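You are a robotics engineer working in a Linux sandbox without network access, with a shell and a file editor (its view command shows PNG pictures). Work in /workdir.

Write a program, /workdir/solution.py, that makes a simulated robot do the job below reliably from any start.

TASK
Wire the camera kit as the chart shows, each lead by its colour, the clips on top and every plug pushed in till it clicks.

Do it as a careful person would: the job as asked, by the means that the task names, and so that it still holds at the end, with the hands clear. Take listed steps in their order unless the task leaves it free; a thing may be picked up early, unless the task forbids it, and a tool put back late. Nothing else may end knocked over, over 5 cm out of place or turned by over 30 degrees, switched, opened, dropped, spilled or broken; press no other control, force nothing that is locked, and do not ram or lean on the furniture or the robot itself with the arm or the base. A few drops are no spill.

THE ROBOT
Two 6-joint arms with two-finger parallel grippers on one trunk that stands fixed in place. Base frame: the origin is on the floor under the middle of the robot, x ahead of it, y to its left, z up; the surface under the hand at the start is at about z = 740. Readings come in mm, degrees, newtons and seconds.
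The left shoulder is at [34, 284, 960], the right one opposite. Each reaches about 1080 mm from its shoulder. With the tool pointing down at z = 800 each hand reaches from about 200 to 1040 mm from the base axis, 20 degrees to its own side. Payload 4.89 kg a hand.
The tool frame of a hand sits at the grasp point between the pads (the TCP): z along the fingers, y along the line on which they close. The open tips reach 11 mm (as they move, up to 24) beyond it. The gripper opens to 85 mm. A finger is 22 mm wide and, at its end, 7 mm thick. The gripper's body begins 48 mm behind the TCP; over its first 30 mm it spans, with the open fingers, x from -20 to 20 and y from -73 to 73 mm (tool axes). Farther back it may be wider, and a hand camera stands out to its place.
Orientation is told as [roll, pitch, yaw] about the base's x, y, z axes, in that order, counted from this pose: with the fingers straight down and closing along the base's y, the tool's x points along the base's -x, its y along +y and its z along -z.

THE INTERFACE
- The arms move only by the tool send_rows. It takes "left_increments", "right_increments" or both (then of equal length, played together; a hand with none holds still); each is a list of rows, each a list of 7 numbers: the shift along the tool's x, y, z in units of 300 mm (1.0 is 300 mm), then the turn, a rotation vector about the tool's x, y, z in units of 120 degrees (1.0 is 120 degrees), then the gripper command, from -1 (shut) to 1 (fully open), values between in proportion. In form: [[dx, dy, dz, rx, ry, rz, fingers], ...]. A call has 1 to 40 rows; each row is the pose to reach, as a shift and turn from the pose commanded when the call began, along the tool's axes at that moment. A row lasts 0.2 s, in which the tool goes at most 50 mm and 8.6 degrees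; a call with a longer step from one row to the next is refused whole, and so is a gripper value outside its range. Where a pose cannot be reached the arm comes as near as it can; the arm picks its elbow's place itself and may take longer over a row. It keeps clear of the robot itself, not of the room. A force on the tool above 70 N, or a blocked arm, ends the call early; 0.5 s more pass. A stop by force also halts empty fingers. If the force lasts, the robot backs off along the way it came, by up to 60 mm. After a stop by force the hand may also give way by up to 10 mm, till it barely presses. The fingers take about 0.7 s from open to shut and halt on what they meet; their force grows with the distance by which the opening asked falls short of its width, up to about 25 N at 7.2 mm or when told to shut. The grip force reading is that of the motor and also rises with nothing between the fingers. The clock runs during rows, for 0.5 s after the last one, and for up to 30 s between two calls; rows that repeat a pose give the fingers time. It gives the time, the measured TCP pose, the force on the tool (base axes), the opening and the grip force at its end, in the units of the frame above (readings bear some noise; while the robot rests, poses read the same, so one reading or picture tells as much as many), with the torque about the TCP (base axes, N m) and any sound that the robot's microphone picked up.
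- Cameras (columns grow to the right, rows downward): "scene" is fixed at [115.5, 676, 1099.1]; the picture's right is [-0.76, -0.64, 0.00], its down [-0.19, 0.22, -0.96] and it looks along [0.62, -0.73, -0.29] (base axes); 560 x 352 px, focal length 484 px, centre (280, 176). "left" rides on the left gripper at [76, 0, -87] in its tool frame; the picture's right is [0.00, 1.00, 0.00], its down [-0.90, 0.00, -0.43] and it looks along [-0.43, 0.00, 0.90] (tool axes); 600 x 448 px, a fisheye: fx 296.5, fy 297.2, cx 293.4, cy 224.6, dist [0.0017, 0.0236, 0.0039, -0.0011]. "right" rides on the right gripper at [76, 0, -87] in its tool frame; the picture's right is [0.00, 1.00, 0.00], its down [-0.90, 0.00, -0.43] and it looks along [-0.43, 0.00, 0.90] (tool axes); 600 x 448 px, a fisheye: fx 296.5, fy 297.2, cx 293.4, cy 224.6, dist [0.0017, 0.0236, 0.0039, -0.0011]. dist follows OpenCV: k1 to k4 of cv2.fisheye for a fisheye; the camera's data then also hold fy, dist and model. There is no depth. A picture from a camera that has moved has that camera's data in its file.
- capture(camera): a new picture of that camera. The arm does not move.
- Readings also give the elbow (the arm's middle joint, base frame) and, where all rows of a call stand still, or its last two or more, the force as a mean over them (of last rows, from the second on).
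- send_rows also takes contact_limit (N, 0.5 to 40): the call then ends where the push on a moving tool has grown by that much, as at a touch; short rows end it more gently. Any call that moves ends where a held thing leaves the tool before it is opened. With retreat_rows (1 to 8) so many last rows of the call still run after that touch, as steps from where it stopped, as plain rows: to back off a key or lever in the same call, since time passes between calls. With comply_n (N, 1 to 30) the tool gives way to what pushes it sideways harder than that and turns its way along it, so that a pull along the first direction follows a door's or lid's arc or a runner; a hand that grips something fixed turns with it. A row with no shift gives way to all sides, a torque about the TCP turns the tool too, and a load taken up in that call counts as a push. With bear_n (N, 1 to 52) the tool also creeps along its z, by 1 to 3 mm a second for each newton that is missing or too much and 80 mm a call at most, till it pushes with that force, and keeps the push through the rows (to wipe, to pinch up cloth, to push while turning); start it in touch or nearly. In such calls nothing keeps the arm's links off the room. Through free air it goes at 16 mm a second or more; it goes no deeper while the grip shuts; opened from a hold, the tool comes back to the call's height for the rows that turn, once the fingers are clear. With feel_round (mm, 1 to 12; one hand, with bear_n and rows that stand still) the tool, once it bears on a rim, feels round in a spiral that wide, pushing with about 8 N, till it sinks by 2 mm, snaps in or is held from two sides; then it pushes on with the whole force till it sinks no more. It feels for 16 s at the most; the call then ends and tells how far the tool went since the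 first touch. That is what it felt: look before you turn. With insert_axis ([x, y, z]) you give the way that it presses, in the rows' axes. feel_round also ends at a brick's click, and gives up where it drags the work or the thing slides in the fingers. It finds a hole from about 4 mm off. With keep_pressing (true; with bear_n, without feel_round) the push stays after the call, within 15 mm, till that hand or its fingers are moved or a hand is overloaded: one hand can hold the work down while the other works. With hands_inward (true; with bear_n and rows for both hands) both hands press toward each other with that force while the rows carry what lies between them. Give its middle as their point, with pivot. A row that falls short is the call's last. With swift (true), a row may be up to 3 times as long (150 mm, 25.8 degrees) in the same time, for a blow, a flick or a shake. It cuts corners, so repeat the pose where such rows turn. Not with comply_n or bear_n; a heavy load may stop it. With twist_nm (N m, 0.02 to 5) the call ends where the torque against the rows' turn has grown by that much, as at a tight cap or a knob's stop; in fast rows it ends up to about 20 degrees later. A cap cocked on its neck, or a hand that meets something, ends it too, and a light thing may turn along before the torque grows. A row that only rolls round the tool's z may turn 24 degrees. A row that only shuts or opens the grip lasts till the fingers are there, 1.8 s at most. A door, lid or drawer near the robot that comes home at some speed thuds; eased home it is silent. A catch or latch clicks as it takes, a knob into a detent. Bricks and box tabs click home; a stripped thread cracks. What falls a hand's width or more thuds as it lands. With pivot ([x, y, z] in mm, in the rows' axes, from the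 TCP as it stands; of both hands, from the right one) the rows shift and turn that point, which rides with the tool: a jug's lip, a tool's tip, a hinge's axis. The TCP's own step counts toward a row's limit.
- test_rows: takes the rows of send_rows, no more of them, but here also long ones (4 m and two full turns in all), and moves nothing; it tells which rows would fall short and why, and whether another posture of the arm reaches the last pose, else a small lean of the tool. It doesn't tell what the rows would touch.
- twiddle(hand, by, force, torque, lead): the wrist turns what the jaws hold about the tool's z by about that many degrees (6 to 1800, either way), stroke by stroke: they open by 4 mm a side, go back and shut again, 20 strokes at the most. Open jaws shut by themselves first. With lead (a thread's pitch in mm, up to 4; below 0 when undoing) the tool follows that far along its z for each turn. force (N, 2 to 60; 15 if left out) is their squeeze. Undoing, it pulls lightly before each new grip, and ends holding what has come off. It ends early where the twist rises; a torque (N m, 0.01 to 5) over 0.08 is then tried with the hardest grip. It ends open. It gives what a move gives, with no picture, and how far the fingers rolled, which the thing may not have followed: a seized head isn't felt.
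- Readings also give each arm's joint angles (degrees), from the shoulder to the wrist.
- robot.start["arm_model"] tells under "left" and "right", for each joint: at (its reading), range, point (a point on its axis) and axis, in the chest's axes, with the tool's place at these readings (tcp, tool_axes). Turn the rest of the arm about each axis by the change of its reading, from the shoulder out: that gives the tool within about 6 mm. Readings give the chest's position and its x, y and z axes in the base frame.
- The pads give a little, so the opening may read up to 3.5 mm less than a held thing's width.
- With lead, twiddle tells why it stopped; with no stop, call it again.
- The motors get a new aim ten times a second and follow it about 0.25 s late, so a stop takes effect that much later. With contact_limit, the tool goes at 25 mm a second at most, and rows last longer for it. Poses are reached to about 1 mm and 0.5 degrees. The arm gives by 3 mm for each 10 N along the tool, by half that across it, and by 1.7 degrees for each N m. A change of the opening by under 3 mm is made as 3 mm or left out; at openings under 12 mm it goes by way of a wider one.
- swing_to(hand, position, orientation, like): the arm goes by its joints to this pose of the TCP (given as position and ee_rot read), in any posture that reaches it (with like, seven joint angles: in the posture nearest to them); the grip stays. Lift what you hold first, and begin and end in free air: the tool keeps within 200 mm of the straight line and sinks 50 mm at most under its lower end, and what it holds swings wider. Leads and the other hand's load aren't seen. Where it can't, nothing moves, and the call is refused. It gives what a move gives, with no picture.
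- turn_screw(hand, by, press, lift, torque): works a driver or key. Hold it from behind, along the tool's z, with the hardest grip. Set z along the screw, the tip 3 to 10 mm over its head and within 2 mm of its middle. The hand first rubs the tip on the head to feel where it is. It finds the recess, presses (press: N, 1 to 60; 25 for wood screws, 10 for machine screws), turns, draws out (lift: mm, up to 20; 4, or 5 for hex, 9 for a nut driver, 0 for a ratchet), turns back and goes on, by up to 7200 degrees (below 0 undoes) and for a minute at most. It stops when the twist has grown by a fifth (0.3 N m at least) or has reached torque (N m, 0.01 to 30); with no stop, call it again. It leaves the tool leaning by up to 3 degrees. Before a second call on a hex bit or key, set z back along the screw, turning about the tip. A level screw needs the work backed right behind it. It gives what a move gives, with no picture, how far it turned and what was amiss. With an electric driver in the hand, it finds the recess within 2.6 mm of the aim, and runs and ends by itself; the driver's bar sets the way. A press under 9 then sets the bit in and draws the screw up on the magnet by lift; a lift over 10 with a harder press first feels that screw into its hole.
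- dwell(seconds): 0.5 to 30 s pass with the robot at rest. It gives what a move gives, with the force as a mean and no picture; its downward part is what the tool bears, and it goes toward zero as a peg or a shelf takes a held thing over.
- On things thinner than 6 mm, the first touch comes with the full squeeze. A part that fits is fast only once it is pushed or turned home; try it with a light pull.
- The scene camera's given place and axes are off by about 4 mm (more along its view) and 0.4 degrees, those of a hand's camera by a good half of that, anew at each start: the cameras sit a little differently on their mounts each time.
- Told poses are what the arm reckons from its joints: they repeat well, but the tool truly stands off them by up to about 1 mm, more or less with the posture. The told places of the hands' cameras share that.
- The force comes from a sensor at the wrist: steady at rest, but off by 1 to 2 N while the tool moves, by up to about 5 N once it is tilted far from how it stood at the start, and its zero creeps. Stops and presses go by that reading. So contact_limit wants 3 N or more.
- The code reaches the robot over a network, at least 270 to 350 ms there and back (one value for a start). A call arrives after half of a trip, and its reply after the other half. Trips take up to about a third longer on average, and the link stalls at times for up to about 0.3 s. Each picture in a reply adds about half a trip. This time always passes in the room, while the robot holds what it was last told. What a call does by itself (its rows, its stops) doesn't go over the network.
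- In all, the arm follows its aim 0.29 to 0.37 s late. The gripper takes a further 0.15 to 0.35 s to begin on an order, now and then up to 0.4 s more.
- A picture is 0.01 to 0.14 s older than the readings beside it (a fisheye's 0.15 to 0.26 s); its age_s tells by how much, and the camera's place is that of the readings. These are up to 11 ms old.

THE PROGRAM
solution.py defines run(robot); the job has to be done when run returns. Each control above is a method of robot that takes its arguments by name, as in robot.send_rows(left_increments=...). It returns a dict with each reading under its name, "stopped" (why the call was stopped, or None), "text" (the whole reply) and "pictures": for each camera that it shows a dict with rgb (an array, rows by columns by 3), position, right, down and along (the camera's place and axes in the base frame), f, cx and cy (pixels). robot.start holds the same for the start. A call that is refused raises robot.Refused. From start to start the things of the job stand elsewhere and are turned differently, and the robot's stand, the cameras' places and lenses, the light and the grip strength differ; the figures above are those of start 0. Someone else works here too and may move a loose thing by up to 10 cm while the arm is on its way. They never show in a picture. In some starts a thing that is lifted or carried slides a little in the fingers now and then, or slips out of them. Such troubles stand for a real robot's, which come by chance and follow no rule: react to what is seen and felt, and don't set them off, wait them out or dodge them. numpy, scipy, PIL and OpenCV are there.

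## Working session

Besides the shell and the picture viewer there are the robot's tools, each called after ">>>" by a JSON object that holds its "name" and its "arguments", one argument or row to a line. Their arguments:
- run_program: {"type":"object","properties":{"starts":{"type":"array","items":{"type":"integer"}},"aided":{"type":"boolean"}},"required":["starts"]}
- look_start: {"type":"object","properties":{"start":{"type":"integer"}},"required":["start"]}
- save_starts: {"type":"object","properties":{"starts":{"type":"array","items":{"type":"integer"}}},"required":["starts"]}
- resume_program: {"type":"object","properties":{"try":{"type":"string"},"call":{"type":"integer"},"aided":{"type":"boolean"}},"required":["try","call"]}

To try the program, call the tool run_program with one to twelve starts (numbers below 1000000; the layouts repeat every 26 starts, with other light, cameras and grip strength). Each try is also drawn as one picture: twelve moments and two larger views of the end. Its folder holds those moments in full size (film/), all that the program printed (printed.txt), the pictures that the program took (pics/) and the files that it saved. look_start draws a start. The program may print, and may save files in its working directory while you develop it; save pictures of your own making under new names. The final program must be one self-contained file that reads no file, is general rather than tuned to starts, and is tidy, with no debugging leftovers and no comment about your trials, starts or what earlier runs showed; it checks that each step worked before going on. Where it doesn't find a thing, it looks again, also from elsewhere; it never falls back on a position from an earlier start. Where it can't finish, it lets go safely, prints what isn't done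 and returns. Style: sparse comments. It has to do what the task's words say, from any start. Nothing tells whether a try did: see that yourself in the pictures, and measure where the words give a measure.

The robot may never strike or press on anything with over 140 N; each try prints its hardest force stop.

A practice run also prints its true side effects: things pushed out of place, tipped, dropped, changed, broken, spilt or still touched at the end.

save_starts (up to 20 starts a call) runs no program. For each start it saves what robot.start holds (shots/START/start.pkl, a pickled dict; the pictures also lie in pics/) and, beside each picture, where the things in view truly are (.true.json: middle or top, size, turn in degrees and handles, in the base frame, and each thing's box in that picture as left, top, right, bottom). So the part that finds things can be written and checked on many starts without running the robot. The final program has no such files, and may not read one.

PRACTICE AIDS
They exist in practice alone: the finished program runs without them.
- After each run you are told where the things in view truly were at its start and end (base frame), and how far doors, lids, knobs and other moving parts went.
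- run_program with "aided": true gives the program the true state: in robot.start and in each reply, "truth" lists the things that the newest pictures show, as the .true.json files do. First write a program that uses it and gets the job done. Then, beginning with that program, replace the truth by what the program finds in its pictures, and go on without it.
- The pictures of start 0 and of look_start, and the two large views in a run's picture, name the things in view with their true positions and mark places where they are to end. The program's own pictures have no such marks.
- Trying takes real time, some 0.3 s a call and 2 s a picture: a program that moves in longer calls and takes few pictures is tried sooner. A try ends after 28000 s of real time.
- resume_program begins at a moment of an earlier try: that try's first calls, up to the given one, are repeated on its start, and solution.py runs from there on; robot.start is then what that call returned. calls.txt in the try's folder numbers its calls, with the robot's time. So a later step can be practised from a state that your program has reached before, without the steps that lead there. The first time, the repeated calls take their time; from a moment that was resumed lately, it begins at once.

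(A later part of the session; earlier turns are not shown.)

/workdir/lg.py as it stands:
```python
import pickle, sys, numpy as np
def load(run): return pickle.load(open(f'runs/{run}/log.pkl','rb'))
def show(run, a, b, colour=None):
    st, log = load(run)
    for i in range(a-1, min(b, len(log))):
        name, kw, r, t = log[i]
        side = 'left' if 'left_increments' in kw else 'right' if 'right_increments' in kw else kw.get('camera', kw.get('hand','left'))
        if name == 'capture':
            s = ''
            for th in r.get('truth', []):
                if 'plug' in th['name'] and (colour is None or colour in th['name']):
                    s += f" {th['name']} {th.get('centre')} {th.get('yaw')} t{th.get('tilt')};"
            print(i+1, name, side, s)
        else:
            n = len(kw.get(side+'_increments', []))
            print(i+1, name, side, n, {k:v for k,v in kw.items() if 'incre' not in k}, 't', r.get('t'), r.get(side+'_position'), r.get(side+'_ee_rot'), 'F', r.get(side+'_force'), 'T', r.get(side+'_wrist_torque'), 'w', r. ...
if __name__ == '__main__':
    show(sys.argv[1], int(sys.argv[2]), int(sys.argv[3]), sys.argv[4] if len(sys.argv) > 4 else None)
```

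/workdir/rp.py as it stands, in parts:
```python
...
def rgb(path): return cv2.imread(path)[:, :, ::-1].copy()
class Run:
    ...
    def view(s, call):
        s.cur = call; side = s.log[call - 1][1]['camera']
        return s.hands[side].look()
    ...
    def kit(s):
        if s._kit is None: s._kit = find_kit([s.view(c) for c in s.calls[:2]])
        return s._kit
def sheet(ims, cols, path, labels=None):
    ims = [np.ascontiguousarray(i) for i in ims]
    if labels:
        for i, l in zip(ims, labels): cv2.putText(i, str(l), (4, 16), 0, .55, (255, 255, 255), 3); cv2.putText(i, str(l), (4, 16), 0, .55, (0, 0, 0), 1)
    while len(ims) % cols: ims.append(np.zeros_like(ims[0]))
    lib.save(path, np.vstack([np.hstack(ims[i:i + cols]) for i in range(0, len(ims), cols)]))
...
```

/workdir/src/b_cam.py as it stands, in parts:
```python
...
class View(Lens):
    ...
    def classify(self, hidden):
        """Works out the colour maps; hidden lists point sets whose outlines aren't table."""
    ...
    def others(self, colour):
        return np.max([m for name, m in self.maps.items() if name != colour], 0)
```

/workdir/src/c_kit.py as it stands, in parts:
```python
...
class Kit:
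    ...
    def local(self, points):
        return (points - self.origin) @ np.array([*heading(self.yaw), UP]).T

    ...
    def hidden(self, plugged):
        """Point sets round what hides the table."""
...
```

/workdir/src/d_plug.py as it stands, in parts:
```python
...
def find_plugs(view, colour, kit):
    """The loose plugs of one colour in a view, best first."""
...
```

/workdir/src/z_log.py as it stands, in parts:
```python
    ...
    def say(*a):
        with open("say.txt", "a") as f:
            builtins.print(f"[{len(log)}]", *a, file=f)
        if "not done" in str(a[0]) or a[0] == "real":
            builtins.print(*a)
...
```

View /workdir/v/s.png

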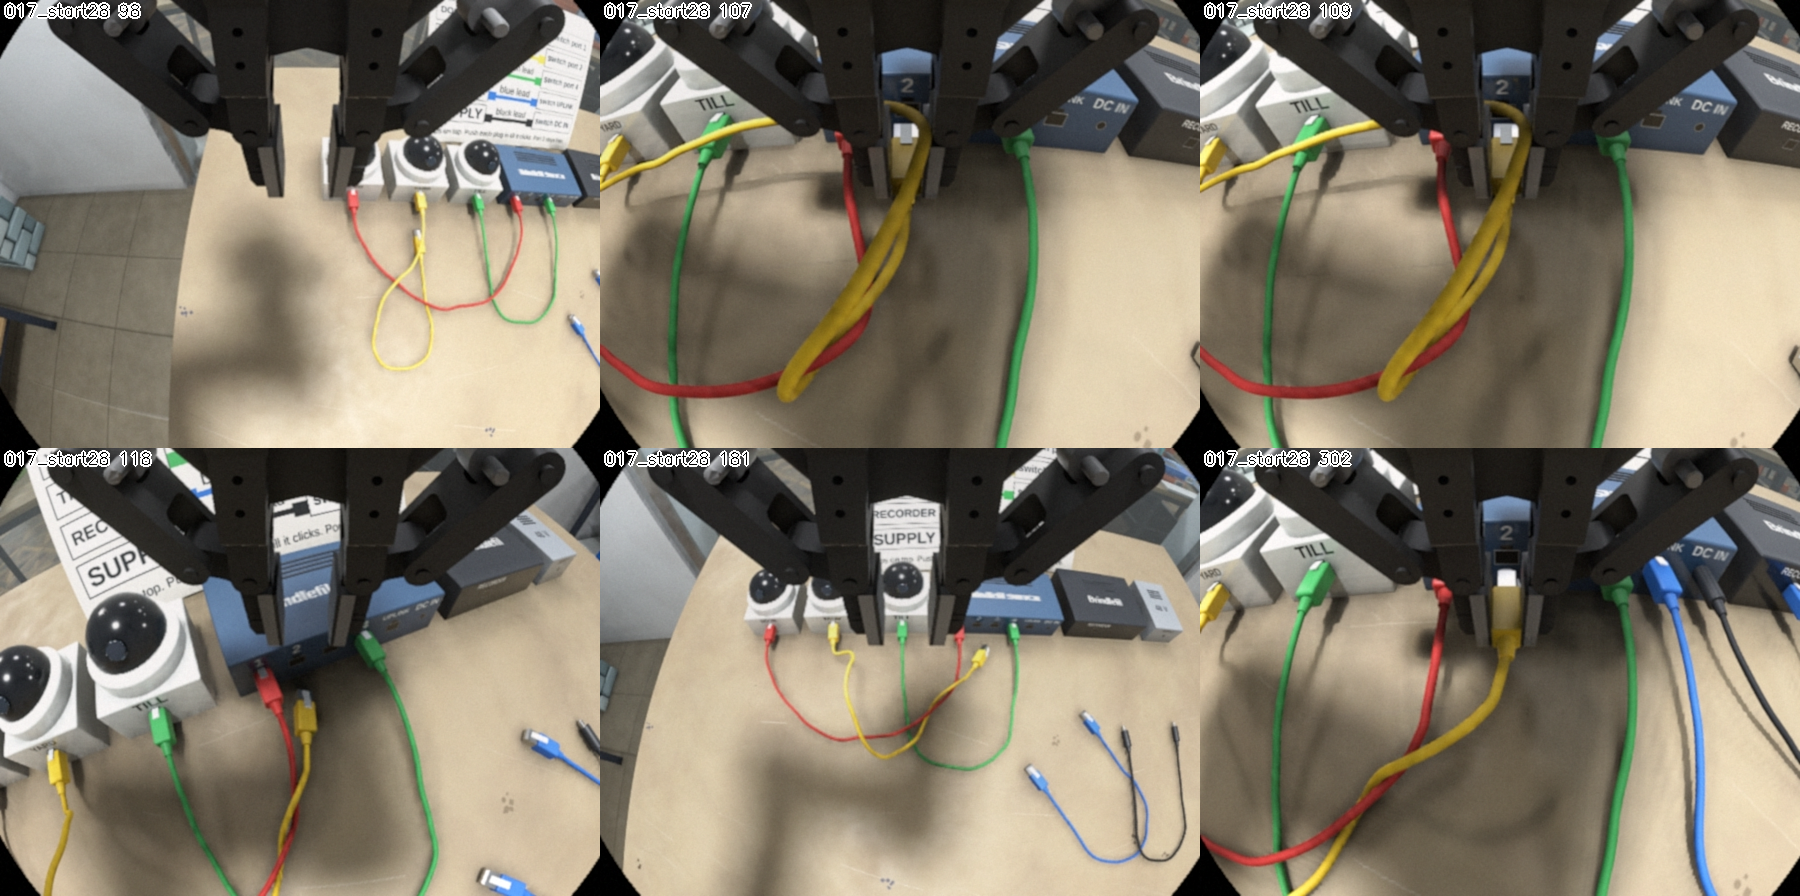

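```bash
cd /workdir && grep -v "  home\|nose\|in 0 0.9" runs/017_start34/say.txt | awk '!/order/ || NR<60' | cut -c1-150 | head -100; python3 - <<'E'
from rp import *
r=Run('017_start34'); print(r.calls)
print([(i+1,x[2]['heard']) for i,x in enumerate(r.log) if x[2].get('heard')])
E
```

```text
[6] order ('red', 'yellow', 'green', 'blue', 'black') {('red', 'yellow'): 1.1, ('red', 'green'): 0.5, ('yellow', 'red'): 0.5, ('yellow', 'green'): 0.5
[9] red 0 [('port 1', [-62.0, -62.0], -10, 0.84, 0), ('DOOR', [-36.0, 62.0], -11, 0.89, 0)]
[11]   close [-60.2 -61.7] -9 0.89 [0. 0.] ('left', 0, np.False_, -5.0)
[15]   take 0.3 14.0
[24] order ('red', 'yellow', 'green', 'blue', 'black') {('yellow', 'green'): 0.5, ('green', 'yellow'): 0.5, ('blue', 'black'): 0.5}
[28] red 0 [('DOOR', [-37.0, 64.0], -14, 0.88, 0)]
[30]   close [-37.9  65.3] -13 0.87 [0. 0.] ('left', 0, np.False_, -5.0)
[34]   take 0.2 14.0
[43] order ('yellow', 'green', 'blue', 'black') {('yellow', 'green'): 0.5, ('blue', 'black'): 0.5}
[47] yellow 0 [('YARD', [-253.0, 175.0], 31, 0.0, 2)]
[47]   close [-253.1  175.2] 31 0.0 [0. 0.] None
[47]   pull plan yellow [-283.  158.] 28 [25. 18.] back 35 turn -31 raised False cost 1.78 125
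[49]   cable [-283.  158.] 28 1.0 0
[53]   take 0.2 3.2
[59] order ('green', 'black', 'blue', 'yellow') {('red', 'yellow'): 0.6, ('red', 'green'): 0.6, ('green', 'yellow'): 0.6, ('blue', 'black'): 0.5, ('bl
[61] green 0 [('port 4', [-133.0, -118.0], 0, 0.88, 0), ('TILL', [-166.0, 57.0], 17, 0.8, 2)]
[63]   close [-132.5 -117. ] 0 0.89 [0. 0.] ('left', 0, np.False_, -5.0)
[67]   take 0.1 14.0
[76] order ('green', 'blue', 'black', 'yellow') {('red', 'yellow'): 1.2, ('red', 'green'): 0.6, ('yellow', 'green'): 0.6, ('blue', 'black'): 0.5}
[78] green 0 [('TILL', [-165.0, 58.0], 12, 0.79, 2)]
[80]   close [-164.2   57.6] 11 0.84 [243. 374.] None
[80]   no pull
[80] order ('green', 'blue', 'black', 'yellow') {('red', 'yellow'): 1.2, ('red', 'green'): 0.6, ('yellow', 'green'): 1.1, ('green', 'yellow'): 1.1, ('
[82] green 1 [('TILL', [-165.0, 58.0], 12, 0.79, 2)]
[84]   close [-164.6   57.8] 11 0.84 [252. 379.] None
[84]   no pull
[84] order ('green', 'blue', 'black', 'yellow') {('red', 'yellow'): 1.2, ('red', 'green'): 0.6, ('yellow', 'green'): 1.1, ('green', 'yellow'): 1.1, ('
[86] green 2 [('TILL', [-165.0, 59.0], 12, 0.79, 2)]
[88]   close [-164.4   57.9] 11 0.84 [247. 373.] None
[88]   no pull
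[88] order ('green', 'blue', 'black', 'yellow') {('red', 'yellow'): 1.2, ('red', 'green'): 0.6, ('yellow', 'green'): 1.1, ('green', 'yellow'): 1.1, ('
[90] green 3 [('TILL', [-164.0, 58.0], 12, 0.79, 2)]
[92]   close [-164.3   57.8] 11 0.84 [246. 376.] None
[92]   no pull
[92] order ('green', 'blue', 'black', 'yellow') {('red', 'yellow'): 1.2, ('red', 'green'): 0.6, ('yellow', 'green'): 1.1, ('green', 'yellow'): 1.1, ('
[94] green 4 [('TILL', [-164.0, 58.0], 12, 0.79, 2)]
[96]   close [-164.5   57.7] 11 0.83 [247. 375.] None
[96]   no pull
[96] order ('green', 'blue', 'black', 'yellow') {('red', 'yellow'): 1.2, ('red', 'green'): 0.6, ('yellow', 'green'): 1.1, ('green', 'yellow'): 1.1, ('
[98] green 5 [('TILL', [-165.0, 58.0], 13, 0.78, 2)]
[100]   close [-164.6   58. ] 11 0.84 [252. 378.] None
[100]   pull plan green [-143.   62.] 11 [102.  26.] back -22 turn -11 raised True cost 1.17 15
[102]   no hold 8.9 20.2
[105]   hooked [ 3.1 -1.8 -2.2] 93
[106] order ('green', 'blue', 'black', 'yellow') {('red', 'yellow'): 1.2, ('red', 'green'): 0.6, ('yellow', 'green'): 1.1, ('green', 'yellow'): 1.1, (
[108] green 6 [('TILL', [-163.0, 60.0], 13, 0.78, 2)]
[110]   close [-163.1   60. ] 13 0.83 [252. 403.] None
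[110]   pull plan green [-142.   65.] 13 [102.  24.] back -22 turn 0 raised True cost 3.63 15
[113]   take 5.0 14.0
[119] order ('green', 'blue', 'black', 'yellow') {('red', 'yellow'): 1.2, ('blue', 'black'): 0.5}
[121] green 7 [('TILL', [-61.0, 83.0], 14, 0.88, 0)]
[123]   close [-61.5  83.8] 12 0.86 [0. 0.] ('left', 0, np.False_, -5.0)
[123]   pull plan green [-61.  84.] 12 [ 0. 30.] back 0 turn -13 raised False cost 0.57 120
[127]   take 0.2 14.4
[133] order ('blue', 'black', 'yellow', 'green') {('red', 'yellow'): 1.1, ('blue', 'black'): 0.5}
[138] blue 0 [('UPLINK', [-86.0, -181.0], 24, 0.88, 0), ('RECORDER', [-34.0, -299.0], 24, 0.9, 0)]
[140]   close [ -84.1 -181.6] 23 0.89 [0. 0.] ('right', 0, np.False_, -5.0)
[144]   take -0.2 14.0
[153] order ('blue', 'green', 'black', 'yellow') {('red', 'yellow'): 1.1, ('green', 'yellow'): 0.6}
[155] blue 0 [('RECORDER', [-37.0, -298.0], -1, 0.79, 0)]
[157]   close [ -31.5 -295.6] 1 0.86 [0. 0.] ('right', 0, np.False_, -5.0)
[161]   take -0.3 14.0
[167]   in 0 3 6.3 [-5.7 -0.4 -4. ] []
[174] green 8 [('TILL', [-60.0, 116.0], 13, 0.88, 0)]
[177]   close [-58.8 115.1] 14 0.88 [0. 0.] ('left', 0, np.False_, -5.0)
[181]   take 0.0 14.0
[193] black 0 [('SUPPLY', [-106.0, -408.0], 6, 0.83, 0), ('DC IN', [-119.0, -281.0], 6, 0.82, 0)]
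[195]   close [-105.8 -408.2] 6 0.9 [0. 0.] ('right', 0, np.False_, -5.0)
[199]   take 0.0 13.0
[209] black 0 [('DC IN', [-117.0, -278.0], 15, 0.82, 0)]
[211]   close [-116.5 -278.4] 14 0.91 [0. 0.] ('right', 0, np.False_, -5.0)
[215]   take -0.3 13.0
[228] yellow 1 [('YARD', [-184.0, 169.0], 14, 0.88, 2), ('port 2', [-114.0, 85.0], 26, 0.88, 1)]
[230]   close [-113.8   86.2] 29 0.89 [  0. 161.] ('left', 0, np.True_, -5.0)
[233]   take 5.0 14.4
[239]   in 0 3 1.2 [-0.1  0.  -0.6] []
[241]   in 0 -1.5 -1.8 [-1.3  0.1  0.1] []
[243]   in 2.5 0.9 -1.8 [-0.7 -0.5  0.2] []
[245]   in -2.5 0.9 -1.7 [-1.  -0.6  0.3] []
[255] yellow 2 [('YARD', [-178.0, 169.0], 46, 0.87, 0), ('port 2', [-51.0, -21.0], -19, 0.86, 2)]
[257]   close [-178.2  168.6] 46 0.86 [0. 0.] ('left', 0, np.False_, -5.0)
[261]   take 0.2 14.0
[272] yellow 0 [('port 2', [-52.0, -17.0], -13, 0.87, 2)]
[274]   close [-52.3 -15. ] -16 0.85 [  0. 151.] None
[274]   no pull
[276] yellow 1 [('port 2', [-52.0, -15.0], -16, 0.85, 2)]
[278]   close [-52.3 -15. ] -16 0.85 [  0. 141.] None
[278]   no pull
[280] yellow 2 [('port 2', [-52.0, -15.0], -16, 0.85, 2)]
[282]   close [-52.3 -15. ] -16 0.85 [  0. 141.] None
[282]   no pull
[284] yellow 3 [('port 2', [-52.0, -15.0], -16, 0.85, 2)]
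[286]   close [-52.3 -15. ] -16 0.85 [  0. 141.] None
[286]   no pull
[288] yellow 4 [('port 2', [-52.0, -15.0], -16, 0.85, 2)]
[290]   close [-52.3 -15. ] -16 0.85 [  0. 141.] None
[290]   no pull
[292] yellow 5 [('port 2', [-52.0, -15.0], -16, 0.85, 2)]
[294]   close [-52.3 -15. ] -16 0.85 [  0. 143.] None
[294]   no pull
[2, 3, 5, 6, 9, 11, 17, 26, 28, 30, 36, 45, 47, 49, 61, 63, 69, 78, 80, 82, 84, 86, 88, 90, 92, 94, 96, 98, 100, 108, 110, 121, 123, 136, 138, 140, 146, 155, 157, 163, 174, 177, 183, 193, 195, 201, 209, 211, 217, 226, 228, 230, 235, 253, 255, 257, 263, 272, 274, 276, 278, 280, 282, 284, 286, 288, 290, 292, 294, 296, 298, 300, 302, 304, 306, 308, 320, 322, 324, 336, 338, 340, 352, 355, 365, 367, 374, 376, 383, 385, 392, 394, 405, 407, 419, 421, 428, 430, 437]
[(20, 'snap'), (39, 'snap'), (72, 'snap'), (149, 'snap'), (168, 'snap'), (186, 'snap'), (204, 'snap'), (220, 'snap'), (266, 'snap'), (345, 'pop')]
```

```bash
cd /workdir && python3 rp.py 017_start34:45,47,80,230,235,274; sed -n '/^\[233/,/^\[255/p' runs/017_start34/say.txt | cut -c1-150; sed -n '/^\[296/,$p' runs/017_start34/say.txt | grep -v "order\|close" | cut -c1-150 | head -40; python3 lg.py 017_start34 233 247 yellow | cut -c1-200;  python3 lg.py 017_start34 341 347 yellow | cut -c1-200
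```

```text
[233]   take 5.0 14.4
[235]   nose moved [ 0.3  0.1 -4.3] dip -2.8 match 0.83 socket [-1.9  0.3  0. ] 1.0 True 0.71
[237]   in 0 0.9 0.1 [-0.8 -0.1  2.3] []
[239]   in 0 3 1.2 [-0.1  0.  -0.6] []
[241]   in 0 -1.5 -1.8 [-1.3  0.1  0.1] []
[243]   in 2.5 0.9 -1.8 [-0.7 -0.5  0.2] []
[245]   in -2.5 0.9 -1.7 [-1.  -0.6  0.3] []
[251] order ('yellow',) {('red', 'yellow'): 0.6}
[255] yellow 2 [('YARD', [-178.0, 169.0], 46, 0.87, 0), ('port 2', [-51.0, -21.0], -19, 0.86, 2)]
[296] yellow 6 [('port 2', [-52.0, -15.0], -16, 0.85, 2)]
[298]   no pull
[300] yellow 7 [('port 2', [-52.0, -15.0], -16, 0.85, 2)]
[302]   no pull
[304] yellow 8 [('port 2', [-52.0, -16.0], -12, 0.83, 2)]
[306]   pull plan yellow [-104.    0.] -25 [-12. -30.] back 55 turn 0 raised False cost 1.58 105
[308]   cable [-104.    0.] -25 1.0 59
[312]   take 0.4 3.6
[313]   pull stopped [ 1.9 -0.6  0.1]
[320] yellow 9 [('port 2', [-55.0, -14.0], -13, 0.88, 2)]
[322]   pull plan yellow [-98.   1.] -24 [ -8. -42.] back 45 turn 16 raised False cost 0.95 135
[324]   cable [-98.   1.] -24 1.0 18
[328]   take 0.3 3.6
[329]   pull stopped [-2.3 -0.7 -0.2]
[336] yellow 10 [('port 2', [-58.0, -13.0], -19, 0.86, 2)]
[338]   pull plan yellow [-101.    6.] -24 [ -2. -38.] back 45 turn 10 raised False cost 1.36 135
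[340]   cable [-101.    6.] -24 1.0 29
[344]   take 0.0 3.2
[359] press port 1 0.0 [-24.6   0.   25.5] False []
[365] red 0 [('port 1', [-34.0, -31.0], -19, 0.87, 2)]
[369]   no hold 10.3 20.5
[374] red 1 [('port 1', [-35.0, -30.0], -19, 0.88, 2)]
[376]   pull plan red [-35. -28.] -21 [-24.  42.] back 0 turn 21 raised True cost 2.7 70
[378]   no hold 12.7 20.5
[383] red 2 [('port 1', [-36.0, -29.0], -19, 0.88, 1)]
[385]   pull plan red [-28. -31.] -21 [-24.  43.] back -8 turn 11 raised True cost 4.44 69
[387]   no hold 8.3 20.5
[392] red 3 [('port 1', [-36.0, -29.0], -19, 0.87, 1)]
[394]   pull plan red [-23. -33.] -21 [-23.  47.] back -15 turn 21 raised True cost 2.76 52
[397]   take 4.4 14.0
[405] red 4 [('port 1', [-60.0, 14.0], -6, 0.88, 2)]
[407]   pull plan red [-44.  14.] -8 [  0. -66.] back -15 turn 0 raised False cost 1.24 45
[411]   take 2.1 14.0
[419] red 5 [('port 1', [-59.0, -45.0], -28, 0.89, 2)]
[421]   pull plan red [-46. -50.] -27 [ 2. 49.] back -15 turn 27 raised True cost 1.08 96
[423]   no hold 9.1 20.2
[428] red 6 [('port 1', [-59.0, -43.0], -28, 0.88, 2)]
[430]   pull plan red [-52. -45.] -28 [ 1. 40.] back -8 turn 28 raised True cost 2.35 95
[432]   no hold 13.3 20.2
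[437] red 7 [('port 1', [-59.0, -43.0], -28, 0.88, 2)]
233 send_rows left 1 {} t 507.9 [716.9, 130.3, 770.5] [-0.2, -5.1, 28.6] F [0.5, 0.2, 1.4] T [0.0, 0.05, 0.02] w 14.4 None | None
234 send_rows left 14 {'contact_limit': 6} t 519.1 [781.2, 15.3, 789.2] [0.0, -4.8, 0.0] F [-0.6, -0.6, 0.0] T [0.14, 0.02, 0.01] w 14.0 None | None
235 capture left  yellow plug [658.0, 219.0, 746.0] -48.0 t90; yellow plug [788.0, 15.0, 766.0] -90.0 t93;
236 send_rows left 2 {} t 521.2 [795.2, 15.9, 788.4] [0.0, -2.0, -0.1] F [-0.4, 0.5, 0.0] T [-0.02, 0.05, 0.0] w 14.0 None | None
237 send_rows left 8 {'contact_limit': 10} t 523.2 [801.5, 15.8, 789.2] [0.0, -2.2, 0.0] F [-0.8, -0.1, 2.3] T [0.11, -0.02, 0.02] w 14.0 None | stopped in row 6 (left hand): the force on the tool cha
238 send_rows left 1 {} t 524.3 [794.9, 15.2, 789.9] [0.0, -2.1, -0.6] F [0.8, -0.1, 0.1] T [0.09, 0.1, -0.01] w 14.0 None | None
239 send_rows left 8 {'contact_limit': 10} t 526.7 [802.8, 16.3, 789.7] [0.0, -1.6, -0.5] F [-0.1, 0.0, -0.6] T [-0.01, 0.01, -0.03] w 14.0 None | stopped in row 8 (left hand): the force on the tool c
240 send_rows left 1 {} t 527.8 [795.4, 15.3, 787.7] [0.3, -2.7, -0.1] F [0.9, 0.1, 0.1] T [0.04, 0.11, -0.01] w 14.0 None | None
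241 send_rows left 8 {'contact_limit': 10} t 529.8 [799.6, 16.0, 785.5] [-0.1, -2.2, -0.1] F [-1.3, 0.1, 0.1] T [0.1, 0.07, 0.01] w 14.0 None | stopped in row 6 (left hand): the force on the tool chan
242 send_rows left 1 {} t 530.9 [796.0, 18.1, 788.4] [-0.1, -2.3, -0.1] F [0.7, -0.4, -0.1] T [0.1, 0.07, 0.0] w 14.0 None | None
243 send_rows left 8 {'contact_limit': 10} t 533.0 [799.7, 17.8, 789.2] [0.0, -1.9, 0.0] F [-0.7, -0.5, 0.2] T [0.12, 0.05, 0.0] w 14.0 None | stopped in row 6 (left hand): the force on the tool chang
244 send_rows left 1 {} t 534.1 [795.6, 13.4, 788.0] [0.2, -2.5, -0.6] F [0.5, -0.1, -0.5] T [0.09, 0.07, 0.0] w 14.0 None | None
245 send_rows left 8 {'contact_limit': 10} t 536.1 [799.7, 13.6, 787.9] [0.3, -2.0, -0.6] F [-1.0, -0.6, 0.3] T [0.16, 0.0, 0.0] w 14.0 None | stopped in row 6 (left hand): the force on the tool chang
246 send_rows left 5 {} t 538.0 [781.5, 13.6, 788.1] [0.0, -2.6, -0.1] F [0.9, -0.1, 0.1] T [0.07, 0.05, 0.0] w 14.0 None | None
247 send_rows left 2 {'contact_limit': 6} t 539.3 [774.1, 14.9, 786.2] [-0.2, -5.3, -0.2] F [1.1, -0.3, 0.0] T [0.1, 0.08, 0.0] w 14.0 None | None
341 send_rows left 4 {} t 711.0 [730.8, 51.0, 783.9] [-0.1, 0.0, -24.1] F [0.1, -0.3, 0.3] T [0.04, 0.03, 0.02] w 13.7 None | None
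342 send_rows left 7 {'contact_limit': 5} t 713.4 [730.8, 50.7, 764.3] [-0.1, -0.1, -24.1] F [-0.3, -0.1, 1.4] T [0.03, 0.03, 0.02] w 13.7 None | stopped in row 7 (left hand): the force on the tool ch
343 send_rows left 1 {} t 714.5 [731.0, 50.8, 765.8] [-0.1, -0.1, -23.5] F [0.4, -0.1, 0.3] T [0.0, 0.08, 0.01] w 13.7 None | None
344 send_rows left 1 {} t 716.0 [731.0, 50.8, 765.8] [-0.1, -0.1, -23.5] F [-0.3, -0.3, 0.1] T [0.05, 0.01, 0.01] w 3.2 None | None
345 send_rows left 6 {'contact_limit': 6} t 718.9 [690.2, 69.2, 775.1] [-0.1, -0.1, -23.6] F [1.4, -0.6, 0.0] T [0.11, 0.12, -0.01] w 3.2 pop | None
346 send_rows left 9 {'contact_limit': 6} t 724.9 [728.5, 13.8, 783.5] [0.1, 0.0, -13.5] F [-0.6, -0.3, 0.5] T [0.14, -0.01, 0.0] w 3.2 None | None
347 send_rows left 5 {'contact_limit': 4} t 726.8 [728.1, 14.3, 765.3] [0.1, 0.1, -13.5] F [-1.8, 0.9, 1.8] T [0.12, 0.05, -0.01] w 3.2 None | None
```

View /workdir/v/s.png

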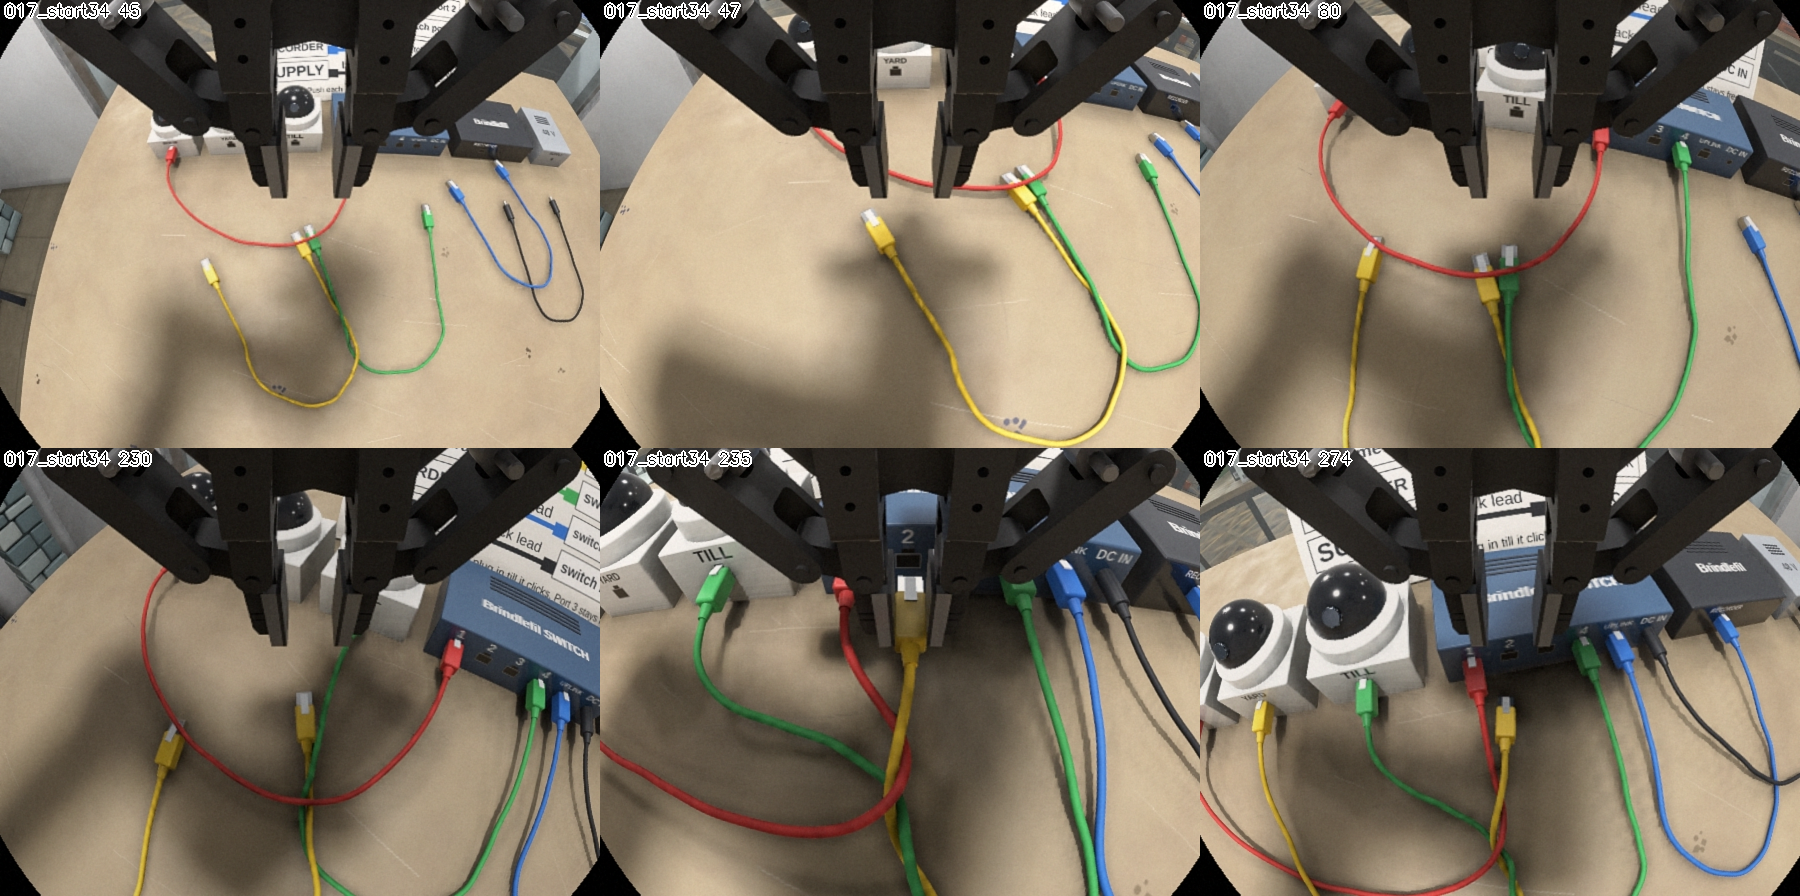

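```bash
cd /workdir && cat > t15.py <<'E'
from rp import *
import sys
ims=[];lab=[]
for a in sys.argv[2:]:
    n,cs=a.split(':'); r=Run(n); colour=sys.argv[1]
    for c in cs.split(','):
        v=r.view(int(c)); v.classify(r.kit.hidden([]))
        fits=[]
        _f=fit_plug
        import rp
        def spy(*a):
            p=_f(*a); fits.append(p); return p
        rp.fit_plug=spy
        ps=rp.find_plugs(v,colour,r.kit); rp.fit_plug=_f
        print(n,c,[(r.kit.local(p.at)[:2].round().tolist(),round(p.yaw),round(float(p.score),2)) for p in fits])
        im=v.picture['rgb'][::-1,::-1]; m=(np.dstack([v.maps[colour],v.others(colour),v.things*.5])*255).clip(0,255).astype(np.uint8)[::-1,::-1]
        ims+=[im,m]; lab+=[f'{n} {c}','']
sheet(ims,2,'v/s.png',lab)
E
python3 t15.py yellow 017_start34:45,47
```

```text
017_start34 45 [([-179.0, 69.0], 29, 0.84), ([-226.0, 41.0], -147, 0.58), ([-302.0, 10.0], -169, 0.48), ([-302.0, 10.0], -169, 0.48), ([-234.0, 37.0], -148, 0.57)]
017_start34 47 [([-235.0, 37.0], -145, 0.5), ([-327.0, 3.0], -173, 0.39), ([-333.0, 5.0], -29, 0.39), ([-247.0, 33.0], -146, 0.45), ([-236.0, 37.0], -145, 0.5)]
```

View /workdir/v/s.png

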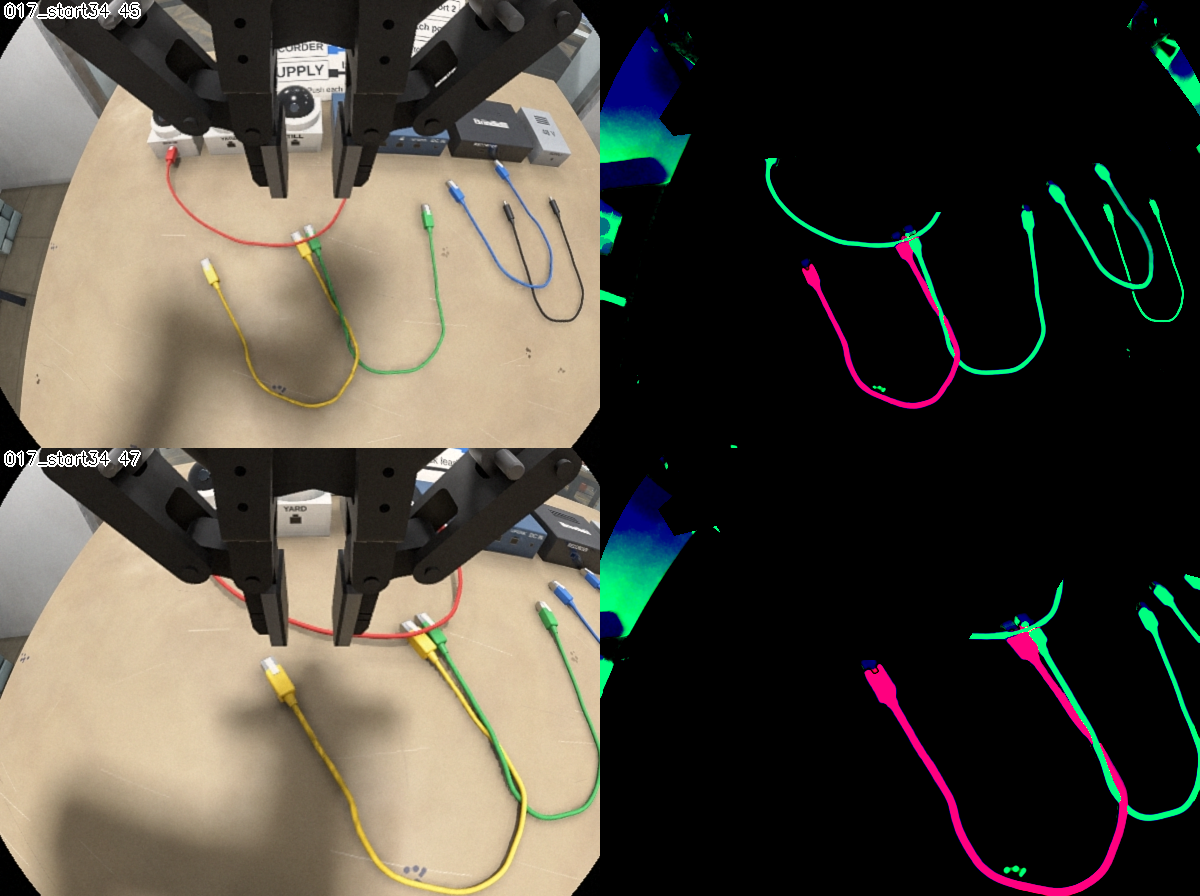

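```bash
cd /workdir && cat > t16.py <<'E'
import pickle,glob,re,numpy as np,sys
rows=[]
for d in sorted(sum((glob.glob('runs/'+a+'*') for a in sys.argv[1:]),[])):
    st,log=pickle.load(open(d+'/log.pkl','rb')); L=open(d+'/say.txt').read().split('\n')
    for k,l in enumerate(L):
        m=re.match(r'\[(\d+)\]   take (\S+) (\S+)',l)
        if not m: continue
        j=k+1
        while j<len(L) and 'snag' in L[j]: j+=1
        n=re.match(r'\[(\d+)\]   nose moved \[(.*?)\] dip (\S+) match (\S+)',L[j])
        if not n: continue
        colour=[x for x in L[:k] if re.match(r'\[\d+\] (red|yellow|green|blue|black) ',x)][-1].split()[1]
        a,b=int(m[1]),int(n[1]); side=log[b-1][1]['camera']
        tz=log[a-1][2][side+'_position'][2]; P=np.array(log[b-2][2][side+'_position'])
        T=[t for t in log[b-1][2].get('truth',[]) if t['name']==colour+' plug']
        if not T: continue
        t=min(T,key=lambda t:np.linalg.norm(np.array(t['centre'])-P-[8,0,-19]))
        up=(t['centre'][2]-P[2])-(746-tz)
        first=[x for x in L[j:j+4] if ' in 0 0.9' in x]
        rows.append((d[5:],b,colour,float(m[2]),-float(n[2].split()[2]),float(n[3]),up,t['tilt'],float(n[4]),float(first[0].split()[4]) if first else None))
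R=[r for r in rows if r[3]>2 or abs(r[5])>4 or (r[9] is not None and r[9]<3.5)]
for r in R: print(r[0],r[1],r[2],'h',r[3],'fit nose up %.1f dip %.1f'%r[4:6],'| true centre up %.1f tilt %d'%r[6:8],'match',r[8],'depth',r[9])
N=np.array([[r[4],r[5],r[6],r[7]-90] for r in rows if r not in R]); print(len(rows),len(N),N.mean(0).round(2),N.std(0).round(2))
E
python3 t16.py 016 017
```

```text
016_start16 48 red h 4.6 fit nose up -0.3 dip -0.7 | true centre up 0.9 tilt 90 match 0.79 depth 6.2
016_start16 77 red h 4.9 fit nose up 0.1 dip 1.0 | true centre up 0.4 tilt 89 match 0.79 depth 6.4
016_start18 64 red h 4.7 fit nose up 0.5 dip -0.3 | true centre up 0.7 tilt 90 match 0.79 depth 6.8
016_start18 113 blue h 1.0 fit nose up 2.3 dip -5.0 | true centre up 0.0 tilt 94 match 0.79 depth 5.8
016_start18 142 blue h 1.0 fit nose up 2.0 dip 3.5 | true centre up 1.5 tilt 85 match 0.76 depth -0.1
016_start20 170 red h 5.2 fit nose up 3.1 dip -4.6 | true centre up 1.9 tilt 94 match 0.7 depth 6.5
016_start21 36 yellow h 4.9 fit nose up 2.5 dip -1.6 | true centre up 0.6 tilt 92 match 0.69 depth 6.0
016_start22 17 yellow h 0.0 fit nose up 1.4 dip 0.7 | true centre up 0.3 tilt 90 match 0.77 depth 0.3
016_start22 66 red h 4.8 fit nose up 1.8 dip -1.4 | true centre up 0.6 tilt 91 match 0.85 depth 6.1
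016_start23 70 blue h 5.3 fit nose up 8.9 dip -13.9 | true centre up 2.8 tilt 102 match 0.77 depth None
016_start23 84 blue h -0.1 fit nose up -0.5 dip 8.4 | true centre up 2.6 tilt 80 match 0.77 depth 6.5
016_start23 235 red h 4.9 fit nose up 0.3 dip 0.5 | true centre up 0.8 tilt 89 match 0.81 depth 3.8
016_start23 421 yellow h 0.0 fit nose up -2.3 dip 5.6 | true centre up 2.0 tilt 82 match 0.78 depth 6.0
016_start24 65 green h 4.9 fit nose up -0.7 dip -1.1 | true centre up 1.3 tilt 89 match 0.73 depth 3.2
016_start24 90 green h 4.8 fit nose up -0.6 dip 2.5 | true centre up 1.5 tilt 86 match 0.69 depth 5.9
016_start24 123 blue h -0.2 fit nose up 3.7 dip -9.7 | true centre up 0.0 tilt 99 match 0.82 depth None
016_start24 137 blue h -0.2 fit nose up 1.9 dip -0.8 | true centre up 0.0 tilt 90 match 0.83 depth 0.0
016_start24 222 yellow h -0.6 fit nose up -2.8 dip 8.4 | true centre up 3.0 tilt 79 match 0.72 depth 6.0
016_start25 193 red h 5.0 fit nose up 0.4 dip 0.1 | true centre up 0.7 tilt 90 match 0.78 depth 6.6
016_start6 153 blue h 4.8 fit nose up 0.6 dip 3.3 | true centre up 0.9 tilt 86 match 0.79 depth 6.6
017_start23 141 yellow h 0.0 fit nose up 2.1 dip -7.4 | true centre up -1.6 tilt 99 match 0.73 depth None
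017_start23 176 yellow h 5.2 fit nose up 2.1 dip -0.4 | true centre up 0.7 tilt 90 match 0.79 depth 5.8
017_start26 160 red h 4.7 fit nose up -0.6 dip 3.2 | true centre up 1.4 tilt 87 match 0.78 depth 7.1
017_start27 220 black h 5.7 fit nose up 0.2 dip -1.0 | true centre up 0.8 tilt 90 match 0.74 depth 4.2
017_start28 249 blue h 5.0 fit nose up 1.4 dip -0.3 | true centre up 0.0 tilt 90 match 0.81 depth 5.8
017_start28 302 yellow h -1.0 fit nose up 5.2 dip -6.0 | true centre up 2.5 tilt 90 match 0.55 depth 4.9
017_start28 345 yellow h -0.7 fit nose up 4.8 dip -6.3 | true centre up 3.4 tilt 83 match 0.59 depth 6.2
017_start28 388 yellow h -0.7 fit nose up 4.0 dip -5.9 | true centre up 2.4 tilt 83 match 0.59 depth 6.3
017_start30 165 black h 5.0 fit nose up 2.9 dip -3.4 | true centre up 4.5 tilt 91 match 0.74 depth None
017_start30 180 black h -0.2 fit nose up 15.7 dip -17.3 | true centre up 2.5 tilt 81 match 0.68 depth None
017_start30 209 black h -0.1 fit nose up 17.3 dip -17.0 | true centre up 3.2 tilt 81 match 0.66 depth None
017_start30 224 black h -0.1 fit nose up 16.6 dip -17.6 | true centre up 2.8 tilt 81 match 0.69 depth None
017_start30 239 black h -0.1 fit nose up 11.1 dip -18.8 | true centre up 2.7 tilt 80 match 0.65 depth None
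017_start30 268 black h -0.2 fit nose up -3.8 dip 8.2 | true centre up 3.5 tilt 78 match 0.63 depth 6.3
017_start31 50 red h 4.7 fit nose up 0.6 dip -0.2 | true centre up 0.5 tilt 90 match 0.87 depth 6.8
017_start31 66 red h 4.8 fit nose up 0.1 dip -0.3 | true centre up 1.1 tilt 90 match 0.78 depth 6.9
017_start33 17 green h 0.4 fit nose up 3.1 dip 0.1 | true centre up 0.3 tilt 91 match 0.77 depth -1.5
017_start33 37 green h 0.6 fit nose up 2.8 dip -0.1 | true centre up 0.4 tilt 90 match 0.71 depth 2.9
017_start34 163 blue h -0.3 fit nose up 1.0 dip -0.4 | true centre up 0.0 tilt 90 match 0.8 depth 1.1
017_start34 235 yellow h 5.0 fit nose up 4.3 dip -2.8 | true centre up 1.3 tilt 93 match 0.83 depth 0.1
017_start35 193 blue h 4.6 fit nose up 2.2 dip 2.7 | true centre up 1.6 tilt 86 match 0.88 depth 5.3
017_start38 95 green h -0.4 fit nose up -0.5 dip 6.4 | true centre up 2.1 tilt 83 match 0.65 depth 6.8
017_start38 200 yellow h 5.1 fit nose up 1.9 dip 0.2 | true centre up 0.4 tilt 90 match 0.82 depth 6.0
252 209 [ 0.5  -0.41  0.57 -0.09] [0.73 0.92 0.48 0.94]
```

```bash
cd /workdir && cat t11.py; python3 rp.py 017_start30:165,180,268,272 2>&1 | tail -1; sed -n '/^\[15[0-9]/,/^\[27[0-9]/p' runs/017_start30/say.txt | grep -v order | cut -c1-140 | head -40
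```

```text
from rp import *
D = pickle.load(open('v/held2.pkl', 'rb'))
for d in D:
    t=d['truth']; v=Lens(d['picture'], d['origin'], d['axes']); sh=shape_of(d['colour'])
    o0=d['tcp']+d['tool']@d['o']; a0=d['ax']@d['tool'].T
    o,ax,dip,m=fit_held(v,sh,o0,a0,.45)
    pitch = np.radians(90 - t['tilt']); f = heading(t['yaw'] + 90)[0] * np.cos(pitch) - UP * np.sin(pitch)
    nose = np.array(t['centre']) + (sh.tip - (5.3 if sh.keyed else 3.6)) * f
    print(d['run'], d['call'], d['side'], d['colour'], 'prior err', (o0+sh.tip*a0[0]-nose).round(1), 'fit err', (o+sh.tip*ax[0]-nose).round(1), 'dip', round(dip,1), 90-t['tilt'], 'cam', ((d['origin']-d['tcp'])@d['tool']).round(1))
KeyError: 272
[150]   take 5.5 12.9
[158] black 1 [('DC IN', [-97.0, -198.0], 17, 0.79, 2)]
[160]   close [ -95.9 -201.5] 15 0.91 [  0. 119.] ('right', 0, np.True_, -5.0)
[163]   take 5.0 12.9
[165]   nose moved [ 4.2 -0.1 -2.9] dip -3.4 match 0.74 socket [ 0.4 -0.3  0. ] 1.0 True 0.81
[172] black 2 [('DC IN', [-98.0, -171.0], 31, 0.76, 0)]
[174]   close [ -96.9 -171.6] 30 0.92 [0. 0.] ('right', 0, np.False_, -5.0)
[178]   take -0.2 12.9
[180]   nose moved [ -1.2  -0.4 -15.7] dip -17.3 match 0.68 socket [ 0.4 -0.2  0. ] 1.0 True -0.0
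[187] black 3 [('DC IN', [-95.0, -166.0], 33, 0.78, 0)]
[189]   close [ -94.2 -166.8] 32 0.91 [0. 0.] ('right', 0, np.False_, -5.0)
[189]   pull plan black [ -87. -163.] 32 [31.  2.] back -8 turn -32 raised False cost 0.37 89
[193]   take -0.1 12.9
[201] black 4 [('DC IN', [-93.0, -171.0], 27, 0.76, 0)]
[203]   close [ -91.8 -171.6] 26 0.92 [0. 0.] ('right', 0, np.False_, -5.0)
[207]   take -0.1 12.9
[209]   nose moved [  0.1  -0.3 -17.3] dip -17.0 match 0.66 socket [ 0.6 -0.4  0. ] 1.0 True 0.06
[216] black 5 [('DC IN', [-93.0, -165.0], 33, 0.75, 0)]
[218]   close [ -90.9 -165.1] 31 0.92 [0. 0.] ('right', 0, np.False_, -5.0)
[222]   take -0.1 12.9
[224]   nose moved [ -0.   -0.3 -16.6] dip -17.6 match 0.69 socket [ 0.4 -0.4  0. ] 1.0 True -0.01
[231] black 6 [('DC IN', [-92.0, -165.0], 32, 0.76, 0)]
[233]   close [ -89.5 -164.8] 31 0.91 [0. 0.] ('right', 0, np.False_, -5.0)
[237]   take -0.1 12.9
[239]   nose moved [ -6.7  -0.9 -11.1] dip -18.8 match 0.65 socket [ 0.4 -0.4  0. ] 1.0 True 0.0
[246] black 7 [('DC IN', [-88.0, -160.0], 32, 0.77, 0)]
[248]   close [ -86.1 -160. ] 31 0.92 [0. 0.] ('right', 0, np.False_, -5.0)
[248]   pull plan black [ -79. -156.] 31 [25. -2.] back -8 turn -15 raised False cost 1.36 104
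[252]   take -0.1 12.9
[260] black 8 [('DC IN', [-84.0, -168.0], 28, 0.77, 0)]
[262]   close [ -81.3 -167.7] 26 0.91 [0. 0.] ('right', 0, np.False_, -5.0)
[266]   take -0.2 12.9
[268]   nose moved [-1.6 -0.2  3.8] dip 8.2 match 0.63 socket [-0.1 -0.4  0. ] 1.0 True 0.38
[270]   in 0 0.9 6.3 [-4.8 -0.1 -1.5] []
```

```bash
cd /workdir && python3 - <<'E'
from rp import *
ims=[];lab=[]
for n,c,box in [('017_start30',160,(150,100,450,324)),('017_start30',165,(220,110,380,230)),('017_start30',180,(220,110,380,230)),('017_start30',268,(220,110,380,230)),('017_start28',183,(200,170,400,320)),('017_start28',296,(200,170,400,320)),('017_start28',302,(220,110,380,230)),('017_start28',345,(220,110,380,230)),('017_start34',235,(220,110,380,230))]:
    r=Run(n); im=rgb(r.files[c])[::-1,::-1]; x0,y0,x1,y1=box
    im=cv2.resize(np.ascontiguousarray(im[y0:y1,x0:x1]),(560,420),interpolation=cv2.INTER_CUBIC)
    ims.append((255*(im/255)**.7).astype(np.uint8)); lab.append(f'{n} {c}')
sheet(ims,3,'v/s.png',lab)
E
```

```text
(no output)
```

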